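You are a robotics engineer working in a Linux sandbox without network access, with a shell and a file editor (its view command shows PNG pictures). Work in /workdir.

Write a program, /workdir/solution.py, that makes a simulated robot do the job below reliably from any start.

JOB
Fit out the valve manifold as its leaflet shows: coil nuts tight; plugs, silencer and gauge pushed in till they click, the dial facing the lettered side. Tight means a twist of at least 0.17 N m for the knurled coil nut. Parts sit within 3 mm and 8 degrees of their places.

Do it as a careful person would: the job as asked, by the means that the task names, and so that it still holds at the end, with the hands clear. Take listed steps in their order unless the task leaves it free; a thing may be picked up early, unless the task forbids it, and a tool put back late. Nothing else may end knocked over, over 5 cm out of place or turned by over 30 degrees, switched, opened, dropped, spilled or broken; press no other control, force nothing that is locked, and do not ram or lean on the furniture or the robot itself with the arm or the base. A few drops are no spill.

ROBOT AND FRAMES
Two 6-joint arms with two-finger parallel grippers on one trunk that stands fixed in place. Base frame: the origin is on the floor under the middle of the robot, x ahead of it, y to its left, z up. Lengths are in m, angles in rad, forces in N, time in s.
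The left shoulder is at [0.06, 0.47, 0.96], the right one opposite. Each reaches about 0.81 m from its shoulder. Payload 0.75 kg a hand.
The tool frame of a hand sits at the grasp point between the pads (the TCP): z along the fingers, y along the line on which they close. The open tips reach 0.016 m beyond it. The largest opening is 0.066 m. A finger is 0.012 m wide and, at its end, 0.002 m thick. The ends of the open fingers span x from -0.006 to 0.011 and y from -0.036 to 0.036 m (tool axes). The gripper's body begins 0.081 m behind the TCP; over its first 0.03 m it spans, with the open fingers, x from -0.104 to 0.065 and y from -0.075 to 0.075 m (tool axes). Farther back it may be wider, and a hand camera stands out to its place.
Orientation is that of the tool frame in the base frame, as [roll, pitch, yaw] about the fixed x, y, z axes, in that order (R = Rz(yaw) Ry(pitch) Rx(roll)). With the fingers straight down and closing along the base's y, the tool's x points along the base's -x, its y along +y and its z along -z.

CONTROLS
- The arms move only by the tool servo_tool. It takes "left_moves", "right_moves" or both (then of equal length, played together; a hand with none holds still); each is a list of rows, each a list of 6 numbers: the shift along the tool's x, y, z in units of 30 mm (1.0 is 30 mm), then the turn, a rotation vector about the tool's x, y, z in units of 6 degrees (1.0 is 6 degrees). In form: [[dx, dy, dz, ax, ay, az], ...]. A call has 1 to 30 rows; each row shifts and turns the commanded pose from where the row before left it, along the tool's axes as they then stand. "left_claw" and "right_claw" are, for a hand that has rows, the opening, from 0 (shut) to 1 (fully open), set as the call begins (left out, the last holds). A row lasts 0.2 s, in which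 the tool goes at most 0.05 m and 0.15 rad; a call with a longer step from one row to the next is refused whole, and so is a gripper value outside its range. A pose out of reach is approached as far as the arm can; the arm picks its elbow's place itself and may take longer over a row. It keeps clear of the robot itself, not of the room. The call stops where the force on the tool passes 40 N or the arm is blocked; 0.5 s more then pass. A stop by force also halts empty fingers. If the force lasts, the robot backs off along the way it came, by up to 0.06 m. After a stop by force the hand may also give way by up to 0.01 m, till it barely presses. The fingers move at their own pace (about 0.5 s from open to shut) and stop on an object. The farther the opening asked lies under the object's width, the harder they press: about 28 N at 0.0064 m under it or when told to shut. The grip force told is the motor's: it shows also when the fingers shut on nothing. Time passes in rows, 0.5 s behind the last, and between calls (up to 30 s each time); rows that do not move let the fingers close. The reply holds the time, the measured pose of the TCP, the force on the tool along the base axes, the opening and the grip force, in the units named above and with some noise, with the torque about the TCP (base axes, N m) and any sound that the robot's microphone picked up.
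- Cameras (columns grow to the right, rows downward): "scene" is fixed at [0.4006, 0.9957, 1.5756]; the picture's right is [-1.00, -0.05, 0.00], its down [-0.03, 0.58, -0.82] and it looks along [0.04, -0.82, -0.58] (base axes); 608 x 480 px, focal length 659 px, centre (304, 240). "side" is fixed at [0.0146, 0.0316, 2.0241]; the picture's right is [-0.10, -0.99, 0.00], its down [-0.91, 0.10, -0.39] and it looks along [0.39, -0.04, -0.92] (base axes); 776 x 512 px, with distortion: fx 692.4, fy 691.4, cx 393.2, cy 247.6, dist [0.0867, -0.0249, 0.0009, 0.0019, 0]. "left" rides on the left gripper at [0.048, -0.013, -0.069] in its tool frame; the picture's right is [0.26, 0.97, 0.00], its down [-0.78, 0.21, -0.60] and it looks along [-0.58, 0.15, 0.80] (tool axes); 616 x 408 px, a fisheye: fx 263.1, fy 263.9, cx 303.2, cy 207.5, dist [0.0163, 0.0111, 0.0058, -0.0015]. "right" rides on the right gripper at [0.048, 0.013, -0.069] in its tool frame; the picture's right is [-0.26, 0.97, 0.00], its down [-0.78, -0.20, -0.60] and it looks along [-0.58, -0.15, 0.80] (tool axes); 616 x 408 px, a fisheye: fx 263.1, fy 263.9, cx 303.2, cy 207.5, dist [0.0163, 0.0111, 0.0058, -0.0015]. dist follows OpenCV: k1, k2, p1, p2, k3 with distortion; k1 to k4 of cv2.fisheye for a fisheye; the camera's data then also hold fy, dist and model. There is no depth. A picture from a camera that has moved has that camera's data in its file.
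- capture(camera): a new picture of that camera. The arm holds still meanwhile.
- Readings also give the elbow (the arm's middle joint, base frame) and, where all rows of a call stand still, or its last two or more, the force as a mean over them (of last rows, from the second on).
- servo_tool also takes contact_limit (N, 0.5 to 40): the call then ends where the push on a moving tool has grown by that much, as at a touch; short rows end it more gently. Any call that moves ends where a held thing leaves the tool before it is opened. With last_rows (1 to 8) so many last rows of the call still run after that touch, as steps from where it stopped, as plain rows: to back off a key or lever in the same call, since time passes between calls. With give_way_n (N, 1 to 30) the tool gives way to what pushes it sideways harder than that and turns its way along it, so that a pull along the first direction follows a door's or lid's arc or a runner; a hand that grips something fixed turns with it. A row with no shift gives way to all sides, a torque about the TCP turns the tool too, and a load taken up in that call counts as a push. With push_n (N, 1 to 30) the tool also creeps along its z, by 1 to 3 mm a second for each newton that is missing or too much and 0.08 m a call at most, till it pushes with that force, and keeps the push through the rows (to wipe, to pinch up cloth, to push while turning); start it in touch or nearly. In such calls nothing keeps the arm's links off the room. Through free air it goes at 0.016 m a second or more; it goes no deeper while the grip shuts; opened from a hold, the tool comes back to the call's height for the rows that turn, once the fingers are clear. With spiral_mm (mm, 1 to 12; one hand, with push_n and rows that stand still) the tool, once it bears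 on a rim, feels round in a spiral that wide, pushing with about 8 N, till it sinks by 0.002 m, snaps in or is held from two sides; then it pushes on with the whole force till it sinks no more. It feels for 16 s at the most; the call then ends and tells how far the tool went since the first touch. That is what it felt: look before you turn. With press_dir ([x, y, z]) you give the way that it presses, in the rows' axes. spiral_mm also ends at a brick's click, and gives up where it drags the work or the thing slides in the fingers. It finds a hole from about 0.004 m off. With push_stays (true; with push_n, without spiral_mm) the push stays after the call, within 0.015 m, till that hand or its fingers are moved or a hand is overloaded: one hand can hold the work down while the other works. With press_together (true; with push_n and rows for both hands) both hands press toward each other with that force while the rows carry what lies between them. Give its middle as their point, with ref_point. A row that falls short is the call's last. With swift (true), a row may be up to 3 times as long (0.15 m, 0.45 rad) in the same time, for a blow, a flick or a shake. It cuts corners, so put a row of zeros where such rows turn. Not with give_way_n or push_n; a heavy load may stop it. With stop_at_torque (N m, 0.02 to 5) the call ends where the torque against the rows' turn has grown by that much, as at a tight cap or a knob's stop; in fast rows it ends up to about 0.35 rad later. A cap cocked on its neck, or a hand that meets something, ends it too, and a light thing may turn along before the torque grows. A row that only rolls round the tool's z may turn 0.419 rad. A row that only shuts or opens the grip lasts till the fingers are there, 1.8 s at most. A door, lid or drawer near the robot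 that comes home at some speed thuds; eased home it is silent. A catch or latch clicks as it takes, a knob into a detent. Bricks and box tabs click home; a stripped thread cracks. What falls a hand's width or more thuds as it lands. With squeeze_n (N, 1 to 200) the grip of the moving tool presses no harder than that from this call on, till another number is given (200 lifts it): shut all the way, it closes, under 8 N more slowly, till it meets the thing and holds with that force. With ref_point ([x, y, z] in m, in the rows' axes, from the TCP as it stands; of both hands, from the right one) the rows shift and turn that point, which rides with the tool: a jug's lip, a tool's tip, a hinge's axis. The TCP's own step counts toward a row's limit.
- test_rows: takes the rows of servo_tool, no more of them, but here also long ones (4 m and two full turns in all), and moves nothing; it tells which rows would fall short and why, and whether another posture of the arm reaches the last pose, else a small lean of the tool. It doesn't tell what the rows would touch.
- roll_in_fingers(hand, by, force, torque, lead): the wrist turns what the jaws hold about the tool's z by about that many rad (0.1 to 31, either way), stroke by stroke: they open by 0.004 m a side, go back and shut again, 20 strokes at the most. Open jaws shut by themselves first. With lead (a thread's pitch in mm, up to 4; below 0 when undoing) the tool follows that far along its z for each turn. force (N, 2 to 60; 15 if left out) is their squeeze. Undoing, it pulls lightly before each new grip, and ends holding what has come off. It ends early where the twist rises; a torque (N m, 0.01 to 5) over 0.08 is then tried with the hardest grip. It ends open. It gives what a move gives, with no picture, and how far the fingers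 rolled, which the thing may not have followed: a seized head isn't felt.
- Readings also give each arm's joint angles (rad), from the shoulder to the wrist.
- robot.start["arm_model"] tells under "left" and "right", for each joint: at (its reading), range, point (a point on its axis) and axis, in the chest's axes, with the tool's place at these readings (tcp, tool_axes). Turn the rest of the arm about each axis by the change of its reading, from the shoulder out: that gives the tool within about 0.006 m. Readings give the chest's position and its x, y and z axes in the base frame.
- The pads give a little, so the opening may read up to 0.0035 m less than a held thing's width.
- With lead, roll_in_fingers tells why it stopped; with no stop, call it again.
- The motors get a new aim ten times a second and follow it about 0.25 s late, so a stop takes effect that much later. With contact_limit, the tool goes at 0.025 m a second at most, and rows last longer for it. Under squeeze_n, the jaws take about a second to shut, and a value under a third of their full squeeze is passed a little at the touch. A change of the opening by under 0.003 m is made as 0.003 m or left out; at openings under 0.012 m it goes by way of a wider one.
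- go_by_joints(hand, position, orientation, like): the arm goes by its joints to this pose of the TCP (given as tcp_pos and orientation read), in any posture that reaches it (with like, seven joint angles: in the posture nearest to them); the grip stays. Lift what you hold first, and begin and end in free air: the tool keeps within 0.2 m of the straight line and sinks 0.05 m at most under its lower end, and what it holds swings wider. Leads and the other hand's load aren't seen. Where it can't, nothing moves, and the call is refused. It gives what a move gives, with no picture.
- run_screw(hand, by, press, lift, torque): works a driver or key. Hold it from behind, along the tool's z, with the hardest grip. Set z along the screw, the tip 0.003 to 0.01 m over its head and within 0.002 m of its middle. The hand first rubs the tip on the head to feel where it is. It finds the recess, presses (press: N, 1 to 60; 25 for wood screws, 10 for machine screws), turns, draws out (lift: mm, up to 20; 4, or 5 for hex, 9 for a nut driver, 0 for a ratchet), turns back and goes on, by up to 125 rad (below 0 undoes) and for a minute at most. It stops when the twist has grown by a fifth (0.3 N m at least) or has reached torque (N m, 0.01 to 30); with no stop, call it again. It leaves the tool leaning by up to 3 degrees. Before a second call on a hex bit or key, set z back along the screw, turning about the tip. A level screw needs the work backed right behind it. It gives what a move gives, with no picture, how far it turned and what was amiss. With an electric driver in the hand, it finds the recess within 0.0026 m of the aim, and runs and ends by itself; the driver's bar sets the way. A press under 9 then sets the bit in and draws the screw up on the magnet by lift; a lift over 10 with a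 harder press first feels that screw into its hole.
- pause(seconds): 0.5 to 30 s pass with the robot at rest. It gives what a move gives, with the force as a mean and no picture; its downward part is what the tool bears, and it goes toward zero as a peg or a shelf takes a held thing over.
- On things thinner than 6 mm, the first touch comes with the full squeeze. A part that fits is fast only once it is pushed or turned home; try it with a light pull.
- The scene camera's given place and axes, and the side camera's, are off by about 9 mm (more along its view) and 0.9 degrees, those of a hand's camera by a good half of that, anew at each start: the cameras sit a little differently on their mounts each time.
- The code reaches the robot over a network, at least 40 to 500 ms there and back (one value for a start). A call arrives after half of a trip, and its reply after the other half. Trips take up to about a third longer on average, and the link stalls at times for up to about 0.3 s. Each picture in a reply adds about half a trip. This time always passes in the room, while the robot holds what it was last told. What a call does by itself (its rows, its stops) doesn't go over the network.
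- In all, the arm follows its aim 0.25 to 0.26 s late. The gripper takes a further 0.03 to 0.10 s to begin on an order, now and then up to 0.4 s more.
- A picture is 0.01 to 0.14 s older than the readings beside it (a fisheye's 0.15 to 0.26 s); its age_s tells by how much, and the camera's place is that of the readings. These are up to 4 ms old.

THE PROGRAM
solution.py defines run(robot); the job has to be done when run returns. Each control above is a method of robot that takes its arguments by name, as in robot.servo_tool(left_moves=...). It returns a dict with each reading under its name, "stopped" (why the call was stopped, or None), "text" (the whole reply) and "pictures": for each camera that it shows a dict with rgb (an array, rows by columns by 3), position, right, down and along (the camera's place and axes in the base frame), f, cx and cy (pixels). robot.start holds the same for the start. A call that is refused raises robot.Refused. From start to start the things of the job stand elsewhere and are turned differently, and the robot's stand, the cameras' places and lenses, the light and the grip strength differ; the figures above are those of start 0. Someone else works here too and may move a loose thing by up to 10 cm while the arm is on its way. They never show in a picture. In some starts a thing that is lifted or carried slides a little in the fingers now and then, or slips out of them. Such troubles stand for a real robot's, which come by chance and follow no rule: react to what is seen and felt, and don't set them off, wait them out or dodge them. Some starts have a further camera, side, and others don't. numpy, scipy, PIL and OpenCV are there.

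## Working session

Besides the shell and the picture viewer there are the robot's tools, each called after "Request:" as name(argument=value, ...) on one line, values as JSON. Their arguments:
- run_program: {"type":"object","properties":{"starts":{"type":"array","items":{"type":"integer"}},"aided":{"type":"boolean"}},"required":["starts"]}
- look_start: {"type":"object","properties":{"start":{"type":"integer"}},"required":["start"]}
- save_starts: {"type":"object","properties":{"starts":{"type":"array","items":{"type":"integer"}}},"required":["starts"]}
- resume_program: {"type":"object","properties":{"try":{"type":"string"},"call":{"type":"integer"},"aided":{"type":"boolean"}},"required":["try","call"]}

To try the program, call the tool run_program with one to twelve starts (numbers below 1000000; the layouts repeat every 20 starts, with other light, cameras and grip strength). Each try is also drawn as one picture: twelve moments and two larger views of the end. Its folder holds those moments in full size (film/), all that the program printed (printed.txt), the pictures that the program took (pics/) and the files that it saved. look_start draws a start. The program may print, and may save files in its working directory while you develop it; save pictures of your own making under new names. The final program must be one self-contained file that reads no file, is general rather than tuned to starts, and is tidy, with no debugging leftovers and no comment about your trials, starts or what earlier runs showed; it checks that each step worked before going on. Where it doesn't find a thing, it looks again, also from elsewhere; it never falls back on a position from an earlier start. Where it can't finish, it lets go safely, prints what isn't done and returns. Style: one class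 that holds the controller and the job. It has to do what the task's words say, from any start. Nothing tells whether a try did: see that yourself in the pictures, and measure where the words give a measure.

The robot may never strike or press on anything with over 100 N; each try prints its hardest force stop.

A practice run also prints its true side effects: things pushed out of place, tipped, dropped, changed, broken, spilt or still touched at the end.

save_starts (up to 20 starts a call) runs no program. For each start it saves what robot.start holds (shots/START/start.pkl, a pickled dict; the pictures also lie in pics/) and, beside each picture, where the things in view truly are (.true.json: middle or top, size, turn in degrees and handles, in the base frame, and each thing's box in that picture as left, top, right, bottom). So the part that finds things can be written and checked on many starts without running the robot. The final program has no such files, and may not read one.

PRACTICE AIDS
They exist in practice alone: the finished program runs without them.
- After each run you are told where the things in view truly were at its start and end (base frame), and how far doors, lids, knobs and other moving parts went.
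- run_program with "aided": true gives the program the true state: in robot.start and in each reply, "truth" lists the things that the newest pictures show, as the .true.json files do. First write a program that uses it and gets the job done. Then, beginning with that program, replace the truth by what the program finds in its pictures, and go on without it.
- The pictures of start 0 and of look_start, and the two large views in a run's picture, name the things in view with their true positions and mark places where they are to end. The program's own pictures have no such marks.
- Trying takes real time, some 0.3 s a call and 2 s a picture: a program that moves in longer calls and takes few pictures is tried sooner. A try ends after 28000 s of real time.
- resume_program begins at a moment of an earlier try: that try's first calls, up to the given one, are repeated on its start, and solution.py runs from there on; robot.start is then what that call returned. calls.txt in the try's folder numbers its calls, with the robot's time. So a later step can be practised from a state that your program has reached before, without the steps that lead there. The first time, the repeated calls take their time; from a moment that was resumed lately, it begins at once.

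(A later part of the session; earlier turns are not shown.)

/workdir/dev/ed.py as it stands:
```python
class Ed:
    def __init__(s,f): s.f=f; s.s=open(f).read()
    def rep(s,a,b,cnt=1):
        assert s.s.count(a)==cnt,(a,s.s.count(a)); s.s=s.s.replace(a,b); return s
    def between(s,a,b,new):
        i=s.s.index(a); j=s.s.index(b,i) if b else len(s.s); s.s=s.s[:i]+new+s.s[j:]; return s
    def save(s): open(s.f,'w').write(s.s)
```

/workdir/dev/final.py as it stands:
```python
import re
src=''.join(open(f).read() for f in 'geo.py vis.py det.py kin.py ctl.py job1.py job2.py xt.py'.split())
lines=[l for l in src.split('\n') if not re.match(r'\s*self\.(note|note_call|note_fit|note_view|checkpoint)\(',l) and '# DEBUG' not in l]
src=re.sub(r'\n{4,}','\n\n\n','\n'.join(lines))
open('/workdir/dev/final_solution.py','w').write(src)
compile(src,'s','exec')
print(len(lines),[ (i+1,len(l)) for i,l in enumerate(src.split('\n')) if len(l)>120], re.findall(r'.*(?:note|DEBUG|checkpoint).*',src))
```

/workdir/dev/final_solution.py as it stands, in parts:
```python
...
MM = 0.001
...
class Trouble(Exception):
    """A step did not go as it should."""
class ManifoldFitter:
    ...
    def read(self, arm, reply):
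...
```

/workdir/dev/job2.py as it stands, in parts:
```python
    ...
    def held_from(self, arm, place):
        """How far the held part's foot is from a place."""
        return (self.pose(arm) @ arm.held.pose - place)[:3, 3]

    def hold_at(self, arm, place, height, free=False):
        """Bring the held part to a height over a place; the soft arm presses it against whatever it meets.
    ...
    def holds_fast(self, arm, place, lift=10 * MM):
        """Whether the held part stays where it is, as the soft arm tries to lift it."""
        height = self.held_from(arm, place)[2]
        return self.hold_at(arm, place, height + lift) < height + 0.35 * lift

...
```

```bash
cd /workdir/dev; sed -n 160,592p job2.py
```

```text
            found = inverse(place) @ fit.pose
            reverse = kind is GAUGE and gauge_reversed(view, fit.pose, covers)
            self.note('   reverse', reverse)
            if fit.support > 0.55 and np.linalg.norm(found[:2, 3]) < 4 * MM and reverse is not None:
                return found @ kind.flip if reverse else found
        return None

    # ------------------------------------------------------------ taking and carrying a part

    def ease(self, arm, tool, opening, obstacles, least_gap=1.5 * MM):
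        """What it costs to have the hand there: infinite if it can't get there or touches something."""
        joints = self.joints_for(arm, tool)
        if joints is None or self.joints_for(arm, raised(tool, self.state[14] + CLEAR - tool[2, 3]), 0.03) is None:
            return np.inf
        hand = moved(hand_shape(round(opening, 3)), tool)
        gap = min(clearance(hand, obstacles, 8 * MM), lowest(hand[-2:], np.eye(4)) - self.state[14])
        spare = min(joints[4] - STRAIGHT_WRIST, np.min(arm.limits[1] - joints), np.min(joints - arm.limits[0]))
        strain = abs(joints[5]) + 2 * abs(joints[3]) + 25 * max(0.85 - joints[2], 0) + 300 * max(0.13 - spare, 0)
        return strain + LEAN_COST * (np.pi - tilt(tool)) + (8 * MM - gap) / MM if gap > least_gap else np.inf

    def costing(self, arm, part, least_gap=1.5 * MM):
        """The ease of a tool pose and opening while this part is moved, as a function that remembers."""
        obstacles, known = self.obstacles(part), {}

        def ease(tool, opening):
            key = np.rint(1e4 * np.r_[tool.ravel(), opening]).astype(int).tobytes()
            if key not in known:
                known[key] = self.ease(arm, tool, opening, obstacles, least_gap)
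            return known[key]
        return ease

    def take(self, arm, part, plan):
        """Close the fingers on the part, looking at it twice on the way down."""
        kind, part.pose = part.kind, plan.pose
        tool = part.pose @ plan.grasp
        above = -lowest(kind.shape, frame(axes=DOWN) @ part.pose) - tool[2, 3] + TIP + 8 * MM
        self.travel(arm, raised(tool, above + 10 * MM), plan.opening)
        there, part.examined = self.sight_part(arm, part) or part.examined, False
        if there:
            tool = part.pose @ plan.grasp
            self.go(arm, raised(tool, above), raised(tool, 1.5 * MM), stride=0.005, rest=1)
            self.sight_part(arm, part)
            tool = part.pose @ plan.grasp
            for _ in range(2):
                self.note('   pick miss', step_of(inverse(tool) @ self.pose(arm)) / np.repeat([MM, DEG], 3))
                if arm.force[2] > 14:  # the fingertips bear on something: go no deeper
                    self.relax(arm)
                    break
                if np.abs((self.pose(arm) - tool)[:3, 3]).max() > 3 * MM:
                    self.go(arm, tool, stride=0.002, rest=1)
            if np.any(np.abs((self.pose(arm) - tool)[:3, 3]) > np.array([6, 6, 7]) * MM):
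                raise Trouble("the fingers didn't get round the %s" % kind.name)
        self.lose(part)
        self.taken[kind.name] += 1
        if there:
            self.grip(arm, 0, rows=4)
        if not there or (arm.opening < 4 * MM if plan.rough else abs(arm.opening + 1 * MM - plan.width) > 4 * MM):
            raise Trouble("the %s isn't where it was" % kind.name)
        self.lost_at, pose = None, inverse(self.pose(arm)) @ part.pose
        pose[1, 3] = inverse(plan.grasp)[1, 3]
        arm.held = Record(kind=kind, pose=pose, width=plan.width, rough=plan.rough, engaged=part.seat is not None,
                          clicked=part.seat is not None and part.seat.clicked)

    def rise(self, arm, height=45 * MM):
        self.go(arm, *[self.above(arm, self.pose(arm), level) for level in (15 * MM, height)], stride=0.012)

    def held_from(self, arm, place):
        """How far the held part's foot is from a place."""
        return (self.pose(arm) @ arm.held.pose - place)[:3, 3]

    def hold_at(self, arm, place, height, free=False):
        """Bring the held part to a height over a place; the soft arm presses it against whatever it meets.
        Returns the height that it gets to."""
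        if arm.held.kind.round:
            place = untwisted(place, self.pose(arm) @ arm.held.pose)
        self.move(arm, raised(place, height) @ inverse(arm.held.pose), stride=0.004, rest=1, free=free)
        self.note('   at', self.held_from(arm, place) / MM)
        return self.held_from(arm, place)[2]

    def holds_fast(self, arm, place, lift=10 * MM):
        """Whether the held part stays where it is, as the soft arm tries to lift it."""
        height = self.held_from(arm, place)[2]
        return self.hold_at(arm, place, height + lift) < height + 0.35 * lift

    def release(self, arm):
        """Open the fingers and lift the hand clear."""
        pose, arm.held = self.pose(arm), None
        self.grip(arm, arm.opening + 16 * MM)
        if np.linalg.norm((self.pose(arm) - pose)[:2, 3]) > 3 * MM:  # it sprang aside: a finger could hook the part
            self.go(arm, pose, stride=0.003)
        self.rise(arm)

    def free_places(self, arm, kind, rest, obstacles):
        """Poses of a part that rests that way on the clearest spots of the mat, on this arm's side."""
        side = np.sign(arm.points[0, 1])
        spots = [np.r_[self.home[:2, 3] + (x, side * y), self.state[14]] for x, y in FREE_SPOTS]
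        room = [clearance([drum(*spot[:2] / MM, spot[2] / MM + np.array([0, 30]), 5, ANY)], obstacles, 35 * MM)
                for spot in spots]
        spots = [spot for spot, gap in zip(spots, room) if gap > max(room) - 5 * MM][:3]
        spins = (0, np.pi) if kind.round and abs(rest[2, 2]) < 0.7 else (0,)
        return [resting(kind, frame(axes=rest[:3, :3]), spot, yaw) @ upright((0, 0, 0), spin)
                for spot, yaw, spin in product(spots, YAWS[::2], spins)]

    def put_down(self, arm, place):
        """Carry the held part to a place on the mat and leave it there. After a rough grasp it has to be found anew."""
        self.travel(arm, raised(place, 25 * MM) @ inverse(arm.held.pose))
        self.sight_held(arm, self.look(arm))
        self.hold_at(arm, place, -3 * MM)
        place = frame(self.held_from(arm, place) * [1, 1, 0]) @ place
        if arm.held.rough:
            self.lost_at = place[:3, 3]
        else:
            self.loose.append(loose_part(arm.held.kind, place, disturbed=True))
        self.release(arm)

    def let_go(self, arm):
        """After a mishap: set down what the hand carries, open it and lift it clear."""
        if arm.held is None or arm.held.engaged:
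            return self.release(arm)
        self.rise(arm)
        held, obstacles = arm.held, self.obstacles()
        options = [(self.ease(arm, pose @ inverse(held.pose), arm.opening, obstacles) + 60 * tilt(pose), pose)
                   for rest in held.kind.rests + [self.pose(arm) @ held.pose]
                   for pose in self.free_places(arm, held.kind, rest, obstacles)]
        held.rough = True
        self.put_down(arm, min(options, key=lambda option: option[0])[1])

    def recover(self):
        """Empty and lift the hands that a mishap has left among the things."""
        for arm in self.arms if self.shaken else ():
            if arm.held is not None or self.pose(arm)[2, 3] < self.state[14] + CLEAR - 10 * MM:
                self.let_go(arm)
        self.shaken = False

    def persist(self, name, step, *arguments, tries=3):
        """Take a step, and take it again where it goes wrong or reports that it isn't finished."""
        for _ in range(tries):
            try:
                self.recover()
                if step(*arguments) is not False:
                    return
            except (Trouble, self.robot.Refused) as trouble:
                print("%s: %s" % (name, trouble))
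                self.shaken = True
        raise Trouble("%s doesn't succeed" % name)

    # ------------------------------------------------------------ fitting a part

    def line_up(self, arm, turned):
        """Hold the part just over where it first meets the manifold. Returns its place in the room."""
        kind, over = arm.held.kind, 12 * MM
        above = max(kind.meets + 20 * MM, (STEM_TOP + 8) * MM + kind.meets * bool(kind.tube) - turned[2, 3])
        self.travel(arm, raised(self.manifold() @ turned, above) @ inverse(arm.held.pose))
        for within in np.array([1.5, 1.5, 1.5, 1.5, 2, 2.5, 3, 3]) * MM:
            view = self.look(arm)
            self.sight_held(arm, view)
            seen = self.see_manifold(arm, view)
            if seen is None:
                self.sight_manifold(arm)
            else:
                place = upright(apply(seen, turned[:3, 3]), heading(seen @ turned))
                self.note('   line', self.held_from(arm, place) / MM)
            if seen is None or np.linalg.norm(self.held_from(arm, place)[:2]) > 20 * MM:
                self.travel(arm, raised(self.manifold() @ turned, above) @ inverse(arm.held.pose))
                continue
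            if self.hold_at(arm, place, kind.meets + over, free=True) > kind.meets + over + 7 * MM:
                raise Trouble("something is in the %s's way" % kind.name)
            if over < 12 * MM and np.linalg.norm(self.held_from(arm, place)[:2]) < within:
                return place
            over = max(over - 4 * MM, 4 * MM)
        raise Trouble("the %s doesn't line up with its seat" % kind.name)

    def press(self, arm, force, **options):
        """Press the held part straight down, and take the pressure off again."""
        moves, up = arm.name + "_moves", self.pose(arm)[2, :3]
        reply = self.order("servo_tool", push_n=force, press_dir=(-up).tolist(), **{moves: [[0.0] * 6] * 10}, **options)
        if not reply["stopped"]:  # a stop at a touch brings the command back to where the hand is
            self.order("servo_tool", contact_limit=1, **{moves: [np.r_[-up / 30, 0, 0, 0].tolist()] * 6})
        for _ in range(3):
            if arm.force[2] > 7:
                lift = min(arm.force[2] - 3, 35) * MM  # the arm gives about a millimetre for each newton
                self.order("servo_tool", **{moves: [np.r_[up * lift / (90 * MM), 0, 0, 0].tolist()] * 3})

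    def roll(self, arm, angle, pace=0.4, **options):
        """Turn the last joint alone, to this reading. Returns whether a twist ended the turn."""
        count = int(abs(arm.aim[5] - angle) / pace) + 1
        rows = [[0, 0, 0, 0, 0, (arm.aim[5] - angle) / count / (6 * DEG)]] * count
        arm.aim = np.r_[arm.aim[:5], angle]
        return "torque" in (self.order("servo_tool", **{arm.name + "_moves": rows}, **options)["stopped"] or "")

    def slip_on(self, arm, place):
        """Let a coil down over its stem and between the two ribs. Returns whether it got there."""
        if not arm.held.engaged and self.hold_at(arm, place, 22 * MM) > 29 * MM:
            self.press(arm, 8, spiral_mm=4)
        arm.held.engaged = self.held_from(arm, place)[2] < 29 * MM
        return arm.held.engaged and any(self.hold_at(arm, place @ upright((0, 0, 0), swing * DEG), -6 * MM) < 2.2 * MM
                                        for swing in (0, 4, -4))

    def centre_on(self, arm, point):
        """Bring the open hand, pointing down, to a point."""
        for _ in range(3):
            if np.any(np.abs(self.pose(arm)[:3, 3] - point) > np.array([3.5, 3.5, 2.2]) * MM):
                self.go(arm, untwisted(frame(point, DOWN), self.pose(arm)), stride=0.004, rest=1)

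    def screw_on(self, arm, place):
        """Start a nut on its thread and turn it, stroke by stroke. Returns whether it ended tight."""
        if self.hold_at(arm, place, 2 * MM) > NUT.meets + 5 * MM:
            raise Trouble("something is in the coil nut's way")
        if arm.joints[5] < 1 - STROKE:
            self.roll(arm, 1.5 - STROKE)
        stopped = self.roll(arm, max(arm.joints[5] - np.pi, -STROKE), stop_at_torque=0.15)
        arm.held.engaged = self.holds_fast(arm, place)
        if arm.held.engaged and self.held_from(arm, place)[2] > NUT.meets:  # it may only have jammed on the stem
            arm.held.engaged = self.holds_fast(arm, place, 7 * MM)
        if not arm.held.engaged:
            return False
        self.relax(arm)
        width, arm.held = arm.held.width, None
        middle = place[:3, 3] + (NUT.waist + TIP - 2.5 * MM) * UP
        for _ in range(16):
            self.grip(arm, width + 14 * MM)
            if stopped:  # a nut that comes tight throws the hand aside
                self.centre_on(arm, middle)
            self.roll(arm, STROKE)
            self.centre_on(arm, middle)
            self.relax(arm, **{arm.name + "_claw": 0.0})
            if arm.opening < width - 4 * MM:
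                raise Trouble("the coil nut isn't on its thread")
            if stopped and self.roll(arm, STROKE - 0.7, pace=0.05, stop_at_torque=TIGHT):
                return True
            stopped = self.roll(arm, -STROKE, stop_at_torque=0.15)
        return False

    def in_port(self, arm, place):
        """Whether the held part's tube end is in its port, to judge by where the hand is."""
        miss = self.held_from(arm, place)
        return miss[2] < 6.5 * MM and np.linalg.norm(miss[:2]) < 4.5 * MM

    def push_in(self, arm, place, home):
        """Feel a tube end into its port and, if it is held as it should be, push it until it clicks."""
        held, (first, *further) = arm.held, arm.held.kind.pushes
        if not held.engaged:
            if self.hold_at(arm, place, held.kind.meets - 4 * MM) < held.kind.meets - 2 * MM:
                self.hold_at(arm, place, 3 * MM)
            if not self.in_port(arm, place):
                if np.linalg.norm(self.held_from(arm, place)[:2]) > 2.5 * MM:
                    return False
                self.press(arm, first if home else 5, spiral_mm=3.5)
            held.engaged = held.clicked or self.in_port(arm, place)
        if held.clicked or not (home and held.engaged):
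            return home and held.engaged
        for force in further:
            if not held.clicked and self.held_from(arm, place)[2] > -4 * MM:
                self.press(arm, force)
                self.note('   felt', self.held_from(arm, place) / MM)
        held.engaged = held.clicked or self.holds_fast(arm, place)
        return held.engaged

    def plan_step(self, arm, ease, part, seat, places, spare=14 * MM):
        """The best way to move a part straight to its seat, or else to one of the places; None if there is none."""
        kind, ways = part.kind, list(grasps(part.kind, part.pose))
        ends = [(self.manifold() @ seat.pose @ upright((0, 0, 0), yaw), 0 if kind.round or not yaw else 50)
                for yaw in YAWS[:None if kind.round or kind.tube and not part.seat else 1]]
        # After a mishap, the camera has to see by a coil's label that it is the right way up.
        safe = [way for way in ways
                if not (kind is COIL and part.disturbed) or (way.grasp @ inverse(arm.mount))[0, 3] < -35 * MM]
        plan = best_move(ease, safe, ends, spare, (8 if kind is NUT else 52) * DEG)
        if plan:
            return Record(direct=True, **vars(plan))
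        plan = best_move(ease, ways, places, spare)
        return plan and Record(direct=False, **vars(plan))

    def way_stations(self, arm, ease, part, seat):
        """The free places from which the part can be got to its seat, each with the cost of that."""
        places, obstacles = [], self.obstacles(part)
        for rest in part.kind.rests:
            onward = [place for place in places if tilt(place[0]) < tilt(rest) - 10 * DEG]
            if part.kind.tube or tilt(rest) < tilt(part.pose) + 45 * DEG:
                for pose in self.free_places(arm, part.kind, rest, obstacles):
                    plan = self.plan_step(arm, ease, loose_part(part.kind, pose, disturbed=True), seat, onward)
                    if plan:
                        places.append((pose, plan.cost + 40))
        return places

    def plan_fit(self, arm, part, seat):
        """How to move the part: to its seat, or else to a place from which that is easier; None if there's no way."""
        kind, ease = part.kind, self.costing(arm, part)
        plan = self.plan_step(arm, ease, part, seat, [])
        places = [] if plan or part.seat else self.way_stations(arm, ease, part, seat)
        for spare in (14 * MM, 6 * MM):
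            plan = plan or self.plan_step(arm, ease, part, seat, places, spare)
        if not plan and not part.seat:
            places = [(pose, 0) for pose in self.free_places(arm, kind, part.pose, self.obstacles(part))]
            ways = rough_grasps(kind, part.pose, np.random.default_rng(self.taken[kind.name]))
            plan = best_move(self.costing(arm, part, least_gap=-1.5 * MM), ways, places, 8 * MM)
            plan = plan and Record(direct=False, **vars(plan))
        if not plan:
            self.lose(part)
        return plan

    def fit(self, arm, seat):
        """One attempt to get a part into its seat. Returns whether it was felt to go home."""
        kind = seat.kind
        part = next((part for part in self.loose if part.seat is seat), None) or self.find_part(arm, kind)
        plan = part and self.plan_fit(arm, part, seat)
        if not plan:
            seat.setups.pop(0)
            raise Trouble("the %s hand %s" % (arm.name, "can't take it where it lies" if part else "sees none"))
        self.note('plan', plan.direct, 'ROUGH' * plan.rough, plan.cost, step_of(plan.grasp), plan.pose[:3, 3], round(tilt(plan.pose) / DEG), '->', plan.end[:3, 3], round(tilt(plan.end) / DEG))
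        turned = inverse(self.manifold()) @ plan.end
        # A gauge can't be turned once it has clicked: after a mishap, it is first looked at in its port.
        facing = kind.round or abs(heading(turned)) < DEG and not part.disturbed
        home = facing and tilt(plan.grasp) > 150 * DEG
        self.take(arm, part, plan)
        if not plan.direct:
            self.rise(arm)
            self.put_down(arm, plan.end)
            seat.setups = setups(arm.index)
            return False
        for _ in range(4):
            if arm.held.engaged:
                place = self.manifold() @ turned
                place[:2, 3] += self.held_from(arm, place)[:2]
                if not kind.round:
                    self.hold_at(arm, place, self.held_from(arm, place)[2] + 1 * MM)
            else:
                self.rise(arm)
                seat.approached = True
                place = self.line_up(arm, turned)
            held = arm.held
            done = (self.push_in(arm, place, home) if kind.tube else
                    self.screw_on(arm, place) if kind is NUT else self.slip_on(arm, place))
            if held.engaged:
                seat.clicked = held.clicked
                self.release(arm)
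                return done
        raise Trouble("the %s doesn't go on" % kind.name)

    def check(self, arm, seat, done):
        """Look at a seat: its part is fitted, or is to be taken hold of again, or isn't there."""
        self.loose = [part for part in self.loose if part.seat is not seat]
        found = self.sight_seat(arm, seat)
        if found is None:
            seat.approached = seat.clicked = False
            self.lost_at = apply(self.manifold(), seat.pose[:3, 3]) if self.lost_at is None else self.lost_at
        elif done and found[2, 3] < 2.3 * MM and (seat.kind.round or abs(heading(found)) < 6 * DEG):
            seat.filled = True
        else:
            self.loose.append(loose_part(seat.kind, self.manifold() @ seat.pose @ found, seat=seat))

    def fill(self, seat):
        """One round of work on a seat. Returns whether that is at an end: its part is fitted, or can't be had."""
        if not seat.setups:
            return True
        hand, site = seat.setups[0]
        arm, station = self.arms[hand], upright(STATIONS[site] + (self.state[14],), 0)
        if np.linalg.norm((station - self.manifold())[:2, 3]) > 25 * MM:
            self.bring(station)
        self.park(self.arms[1 - hand])
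        unchecked = seat.approached and not any(part.seat is seat for part in self.loose)
        done = not unchecked and self.fit(arm, seat)
        if seat.approached:
            self.check(arm, seat, done)
        return seat.filled

    # ------------------------------------------------------------ the job

    def first_sights(self):
        """Pictures that may show the manifold: those of the start, then new ones with the hands elsewhere."""
        fixed = [name for name in ("scene", "side") if name in self.robot.start["pictures"]]
        yield from (make_view(self.robot.start["pictures"][name]) for name in fixed)
        for arm in self.arms:
            self.park(arm)
        for (x, y), arm in product(((0.42, 0.04), (0.36, -0.06), (0.42, 0.2), (0.48, 0.1)), self.arms):
            spot = [x, y * np.sign(arm.points[0, 1]), self.state[14] + PARKED]
            self.travel(arm, frame(spot, hand_axes(0, 20 * DEG)), OPEN)
            yield self.look(arm)
            self.park(arm)
            yield from (make_view(self.robot.capture(camera=name)["pictures"][name]) for name in fixed)

    def find_work(self):
        """Get a first sight of the manifold."""
        for view in self.first_sights():
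            fit = find_manifold(view, view.pose, self.body)
            if fit is not None:
                pose = view.pose @ fit.pose
                self.state[12:] = np.r_[pose[:3, 3], heading(pose)]
                return
        raise Trouble("the manifold is not to be seen")

    def bring(self, station):
        """Slide the manifold to where an arm can work on it from above: first along the mat's edge if it
        lies farther back."""
        corner = upright((station[0, 3], *self.state[13:15]), 0)
        self.slide_manifold(*[corner] * bool(self.state[12] > station[0, 3] + 40 * MM), station)
        self.checkpoint('LR'[int(station[1, 3] < 0)])

    def fit_out(self):
        self.persist("finding the manifold", self.find_work)
        self.stand_clear()
        for arm in self.arms:
            self.persist("surveying", self.survey, arm)
        self.home = self.manifold()
        self.checkpoint('a')
        self.fit_all()

    def fit_all(self):
        for seat in self.seats:
            if seat.filled: continue  # DEBUG
            self.persist("fitting the " + seat.name, self.fill, seat, tries=20)
            if not seat.filled:
                raise Trouble("no %s is to be had" % seat.kind.name)
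            self.checkpoint(seat.name.replace(' ', ''))

    def put_back(self):
        if self.home is not None and not self.lies_at(self.home, NEAR_HOME):
            self.slide_manifold(self.home, pushing=True)

    def stand_clear(self):
        for arm in self.arms:
            self.park(arm)

    def work(self):
        """Do the job, put the manifold back, and say what is left undone."""
        for step in (self.fit_out, lambda: self.persist("putting the manifold back", self.put_back),
                     lambda: self.persist("clearing the hands", self.stand_clear)):
            try:
                step()
            except Trouble as trouble:
                print("Given up: %s" % trouble)
        for seat in self.seats:
            if not seat.filled:
                print("Not done: %s" % seat.name)
```

```bash
cd /workdir/dev; cat t27.py; cat mk.sh res.sh tr.sh; python3 t27.py 040 041 045 046 | tail -60
```

```text
import re,glob,numpy as np,sys
rows=[]
for d in sorted(sum([glob.glob('/workdir/runs/%s_start*'%r) for r in sys.argv[1:]],[])):
    L=open(d+'/dbg.txt').read().split('\n')
    for i,l in enumerate(L):
        if 'stop_at_torque=0.15' in l and (L[i-1].startswith('   at') or L[i-2].startswith('   at')) and 'claw' not in L[i-1]:
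            at=lambda l:[float(x) for x in re.findall(r'-?\d+\.?\d*',l)]
            k=i-1 if L[i-1].startswith('   at') else i-2
            a0=at(L[k]); pz=lambda l:float(re.search(r'p \[([^\]]*)\]',l).group(1).split()[2])
            z0=pz(L[k-1]); z1=pz(l); pulls=[]; j=i+1
            while j<len(L)-1 and L[j+1].startswith('   at') and len(pulls)<2: pulls.append(at(L[j+1])[2]); j+=2
            rest=L[j:j+8]
            out='ok' if any('stop_at_torque' in x for x in rest[2:]) and any('claw=0.00' in x for x in rest) else 'OFF' if any("isn't on" in x for x in rest) else 'retry' if any(x.startswith('fit') for x in rest[:4]) else '?'
            rows.append((out,d.split('/')[-1],i,np.hypot(*a0[:2]),a0[2],a0[2]+z1-z0,pulls,'torque grew' in l))
for o in ('OFF','retry','?'):
    for r in rows:
        if r[0]==o: print(r[0],r[1],r[2],'xy %.1f h0 %.1f h1 %.1f'%r[3:6],r[6],r[7])
ok=[r for r in rows if r[0]=='ok']; print(len(ok))
for k in (3,4,5): print(np.percentile([r[k] for r in ok],[0,5,25,50,75,95,100]).round(1))
print(np.percentile([r[6][0] for r in ok],[0,5,25,50,75,95,100]).round(1))
for r in ok:
    if r[6][0]>7.5: print(r[0],r[1],r[2],'xy %.1f h0 %.1f h1 %.1f'%r[3:6],r[6],r[7])
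cd /workdir/dev; cat geo.py vis.py det.py kin.py > core.py
if [ -n "$1" ]; then cat core.py ctl.py dbg.py "$@" rec.py > ../solution.py; fi
# usage: res.sh RUN CHECKPOINT BODYFILE files...   (BODYFILE: body of run(), with `self`)
cd /workdir/dev
run=$1; ck=$2; body=$3; shift 3
{ echo; echo; echo "def run(robot):"; echo "    self = ManifoldFitter.restore(robot, '$(base64 -w0 ../runs/$run/ck_$ck.pkl)')"; echo "    left, right = self.arms"; sed 's/^/    /' $body; } > /tmp/tail.py
sh mk.sh "$@" /tmp/tail.py
python3 -c "import ast;ast.parse(open('/workdir/solution.py').read())"
grep "CHECKPOINT $ck " ../runs/$run/dbg.txt
# troubles of a batch of runs
for d in /workdir/runs/$1*; do echo "== $(basename $d) $(grep -h VARIANT $d/dbg.txt | head -1) snaps $(grep -c 'heard: snap' $d/dbg.txt) stops $(grep -c 'passed its limit' $d/dbg.txt)"; grep -n "^DROP\|^FAILED\|ROUGH\|^fitting\|^putting\|^clearing\|^survey\|^finding\|Given\|Not done\|Error\|heard: [^s]" $d/dbg.txt | sed 's/ #\([0-9]*\)\[\([0-9]*\).*heard/ #\1 heard/' | cut -c1-110 | head -${2:-14}; done
ok 041_start78 297 xy 0.7 h0 8.9 h1 7.5 [7.7] False
ok 041_start78 387 xy 0.3 h0 9.1 h1 8.4 [8.52] False
ok 041_start78 462 xy 2.5 h0 9.8 h1 9.2 [9.16] False
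ok 045_start79 301 xy 0.8 h0 9.4 h1 7.7 [8.1] False
ok 045_start79 470 xy 0.2 h0 9.6 h1 8.0 [8.26] False
ok 045_start80 290 xy 0.2 h0 9.9 h1 8.4 [8.41] False
ok 045_start80 495 xy 0.6 h0 8.9 h1 8.1 [8.32] False
ok 045_start81 311 xy 0.5 h0 9.7 h1 8.4 [8.55] False
ok 045_start81 439 xy 0.9 h0 8.1 h1 7.2 [8.08] False
ok 045_start81 508 xy 0.6 h0 9.1 h1 7.6 [7.97] False
ok 045_start82 312 xy 0.8 h0 9.7 h1 7.8 [8.1] False
ok 045_start82 532 xy 0.8 h0 9.1 h1 7.8 [8.91] False
ok 045_start83 317 xy 0.6 h0 10.1 h1 9.0 [9.18, 11.46] False
ok 045_start83 419 xy 0.9 h0 9.4 h1 8.3 [8.43] False
ok 045_start84 475 xy 0.4 h0 9.8 h1 8.0 [8.19] False
ok 045_start85 422 xy 0.5 h0 9.2 h1 8.2 [8.3] False
ok 045_start85 546 xy 0.2 h0 9.6 h1 9.3 [11.49, 13.94] False
ok 045_start85 622 xy 0.7 h0 9.6 h1 8.0 [8.06] False
ok 045_start86 290 xy 0.8 h0 9.6 h1 7.8 [7.98] False
ok 045_start86 364 xy 1.1 h0 9.5 h1 8.0 [8.23] False
ok 045_start87 318 xy 0.7 h0 9.8 h1 8.4 [8.38] False
ok 045_start87 393 xy 0.4 h0 10.6 h1 8.6 [9.05, 9.05] False
ok 045_start87 476 xy 0.4 h0 10.7 h1 6.8 [8.38] False
ok 045_start88 319 xy 1.3 h0 10.1 h1 8.8 [9.0] False
ok 045_start88 422 xy 0.2 h0 9.2 h1 7.6 [7.86] False
ok 045_start88 493 xy 0.5 h0 10.1 h1 9.0 [12.33, 13.54] False
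ok 045_start89 295 xy 1.1 h0 9.3 h1 7.4 [7.76] False
ok 045_start89 373 xy 1.3 h0 9.9 h1 8.5 [8.9] False
ok 045_start89 449 xy 0.4 h0 9.2 h1 7.5 [7.72] False
ok 045_start90 401 xy 0.5 h0 9.3 h1 7.7 [7.78] False
ok 045_start90 499 xy 1.1 h0 10.2 h1 9.9 [12.55, 12.63] False
ok 046_start100 343 xy 0.2 h0 9.6 h1 7.8 [7.84] False
ok 046_start101 311 xy 0.4 h0 9.8 h1 8.7 [8.93] False
ok 046_start101 387 xy 1.3 h0 8.6 h1 7.2 [8.77] False
ok 046_start101 462 xy 1.3 h0 9.8 h1 9.2 [9.37, 9.56] False
ok 046_start102 288 xy 0.5 h0 10.0 h1 7.6 [7.67] False
ok 046_start102 372 xy 0.4 h0 10.4 h1 8.4 [8.51] False
ok 046_start102 445 xy 0.5 h0 9.4 h1 8.7 [8.88] False
ok 046_start91 499 xy 0.3 h0 9.2 h1 8.4 [8.07] False
ok 046_start91 601 xy 1.6 h0 10.8 h1 9.2 [10.81, 11.02] False
ok 046_start91 720 xy 0.3 h0 9.2 h1 7.9 [7.93] False
ok 046_start92 307 xy 0.6 h0 9.5 h1 8.2 [8.32] False
ok 046_start92 409 xy 0.7 h0 8.3 h1 7.7 [7.88] False
ok 046_start92 490 xy 0.9 h0 10.1 h1 8.8 [8.58] False
ok 046_start93 312 xy 0.8 h0 9.7 h1 8.0 [8.22] False
ok 046_start93 390 xy 0.4 h0 9.8 h1 8.4 [8.64] False
ok 046_start93 473 xy 3.1 h0 9.4 h1 8.5 [8.81] False
ok 046_start94 297 xy 0.8 h0 9.3 h1 7.9 [8.13] False
ok 046_start94 371 xy 0.2 h0 9.6 h1 8.4 [8.98] False
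ok 046_start94 444 xy 0.4 h0 8.7 h1 7.6 [9.61, 9.9] False
ok 046_start95 312 xy 0.7 h0 9.2 h1 7.9 [7.91] False
ok 046_start95 489 xy 1.1 h0 7.9 h1 6.7 [7.62] False
ok 046_start96 315 xy 0.6 h0 10.1 h1 8.1 [8.3] False
ok 046_start96 398 xy 0.2 h0 9.7 h1 8.2 [8.2] False
ok 046_start97 303 xy 0.3 h0 9.8 h1 8.1 [8.43] False
ok 046_start97 464 xy 0.6 h0 9.4 h1 8.0 [8.15] False
ok 046_start98 305 xy 0.4 h0 9.6 h1 8.6 [8.89] False
ok 046_start98 380 xy 0.8 h0 9.8 h1 8.9 [9.98, 11.67] False
ok 046_start98 457 xy 0.2 h0 9.3 h1 7.0 [7.67] False
ok 046_start99 308 xy 0.3 h0 8.9 h1 7.8 [7.87] False
```

```bash
cd /workdir/dev; python3 t27.py 040 041 045 046 | head -24; python3 t27.py 040 041 045 046 | grep "^ok" | awk '$5>=1.8'
```

```text
OFF 040_start58 710 xy 2.0 h0 10.4 h1 10.5 [11.87] False
OFF 041_start75 285 xy 2.9 h0 9.7 h1 10.1 [11.92] False
OFF 041_start76 369 xy 3.2 h0 9.5 h1 7.4 [10.72] False
OFF 045_start85 291 xy 2.6 h0 10.3 h1 10.6 [10.39, 12.35] False
OFF 046_start91 293 xy 2.9 h0 10.3 h1 9.8 [9.27, 11.57] False
retry 040_start9 626 xy 3.5 h0 9.4 h1 9.2 [16.96] False
retry 041_start76 497 xy 2.9 h0 9.3 h1 8.5 [12.33] False
retry 045_start80 451 xy 0.4 h0 9.3 h1 8.5 [9.46, 12.65] False
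retry 045_start80 473 xy 0.5 h0 9.7 h1 8.8 [11.86] False
retry 045_start81 395 xy 0.4 h0 10.1 h1 9.1 [9.75, 12.56] False
retry 045_start81 417 xy 0.5 h0 9.3 h1 8.5 [10.61, 14.38] False
retry 045_start82 386 xy 3.7 h0 10.0 h1 7.5 [10.82, 14.66] False
retry 045_start82 409 xy 1.9 h0 9.9 h1 7.1 [12.02, 19.28] False
retry 045_start82 432 xy 2.9 h0 8.7 h1 2.4 [15.46] True
retry 045_start83 287 xy 2.4 h0 10.4 h1 9.8 [11.35, 20.55] False
retry 045_start85 378 xy 2.7 h0 9.6 h1 9.3 [11.54, 16.58] False
retry 045_start90 300 xy 1.2 h0 10.1 h1 9.2 [9.51, 12.97] False
retry 046_start100 322 xy 2.6 h0 10.1 h1 10.3 [14.44] False
retry 046_start91 478 xy 3.1 h0 10.4 h1 9.8 [16.55] False
retry 046_start95 466 xy 0.2 h0 9.3 h1 7.9 [10.8, 14.91] False
146
[0.  0.2 0.4 0.6 1.1 2.3 3.7]
[ 2.7  7.9  9.1  9.6  9.8 10.3 10.8]
[ 1.1  5.4  7.1  8.   8.5  9.2 10. ]
ok 040_start2 495 xy 2.7 h0 9.1 h1 7.4 [8.18] False
ok 040_start6 629 xy 2.6 h0 10.3 h1 9.7 [10.38] False
ok 041_start68 452 xy 2.4 h0 9.9 h1 10.0 [9.94] False
ok 041_start72 456 xy 2.9 h0 9.9 h1 9.0 [9.28] False
ok 041_start78 462 xy 2.5 h0 9.8 h1 9.2 [9.16] False
ok 046_start93 473 xy 3.1 h0 9.4 h1 8.5 [8.81] False
```

```bash
cd /workdir/dev; cat > /tmp/e.py <<'EOF'
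from ed import Ed
(Ed('job2.py')
 .rep('''    def holds_fast(self, arm, place, lift=10 * MM):
        """Whether the held part stays where it is, as the soft arm tries to lift it."""
        height = self.held_from(arm, place)[2]
        return self.hold_at(arm, place, height + lift) < height + 0.35 * lift
''','''    def holds_fast(self, arm, place, lift=10 * MM, play=3.5 * MM):
        """Whether the held part stays where it is, as the soft arm tries to lift it."""
        height = self.held_from(arm, place)[2]
        return self.hold_at(arm, place, height + lift) < height + play
''')
 .rep('''            raise Trouble("something is in the coil nut's way")
''','''            raise Trouble("something is in the coil nut's way")
        centred = np.linalg.norm(self.held_from(arm, place)[:2]) < 1.8 * MM
''')
 .rep('''self.holds_fast(arm, place, 7 * MM)''','''self.holds_fast(arm, place, 7 * MM, 2.5 * MM if centred else 1.2 * MM)''')
 .save())
EOF
cp /tmp/e.py ./e_tmp.py; python3 e_tmp.py; rm e_tmp.py; python3 final.py; cp final_solution.py ../solution.py; wc ../solution.py; python3 -c "import ast;ast.parse(open('/workdir/solution.py').read())"; python3 -m pyflakes ../solution.py 2>&1 | head; grep -n "centred\|play" ../solution.py
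```

```text
1824 [] []
 1822 12153 96523 ../solution.py
python3.13: No module named pyflakes
768:def play(arm, joints):
917:                arm.aim = arm.joints + np.clip(arm.aim - arm.joints, *play(arm, arm.joints))
975:        """Go through the goals, with each joint's command led by its play. Returns the last reply.
976:        In free air, the joints that have come a long way one way end at that edge of their play."""
979:            low, high = play(arm, following)
998:        """Put each joint's command in the middle of its play, so that the hand presses on nothing."""
999:        self.drive((arm, [arm.joints + play(arm, arm.joints).mean(0)]), rest=1, **options)
1172:                motion, (low, high) = forward(arm, joints)[1], play(arm, joints)
1189:        self.drive(*[(arm, np.linspace(arm.aim, arm.joints + play(arm, arm.joints).mean(0), 4)[1:])
1471:    def holds_fast(self, arm, place, lift=10 * MM, play=3.5 * MM):
1474:        return self.hold_at(arm, place, height + lift) < height + play
1599:        centred = np.linalg.norm(self.held_from(arm, place)[:2]) < 1.8 * MM
1605:            arm.held.engaged = self.holds_fast(arm, place, 7 * MM, 2.5 * MM if centred else 1.2 * MM)
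```

```bash
cd /workdir/dev; sed -i 's/lift=10 \* MM, play=3.5 \* MM/lift=10 * MM, slack=3.5 * MM/; s/< height + play$/< height + slack/' job2.py; python3 final.py; cp final_solution.py ../solution.py; grep -n "slack" ../solution.py; cd ..; python3 -c "import solution"
```

```text
1824 [] []
921:            if arm.held is not None and reply[arm.name + "_gripper_force"] < 8:  # the grip is slack: see how it ends
977:        joints, slack, run, aims = arm.joints, arm.aim - arm.joints, np.zeros(6), []
981:            slack = np.where(change > 0, high, np.where(change < 0, low, np.clip(slack, low, high)))
983:            aims.append(following + slack)
986:            arm.aim = np.where(np.abs(run) > 0.01, arm.joints + slack, arm.aim)
1471:    def holds_fast(self, arm, place, lift=10 * MM, slack=3.5 * MM):
1474:        return self.hold_at(arm, place, height + lift) < height + slack
```

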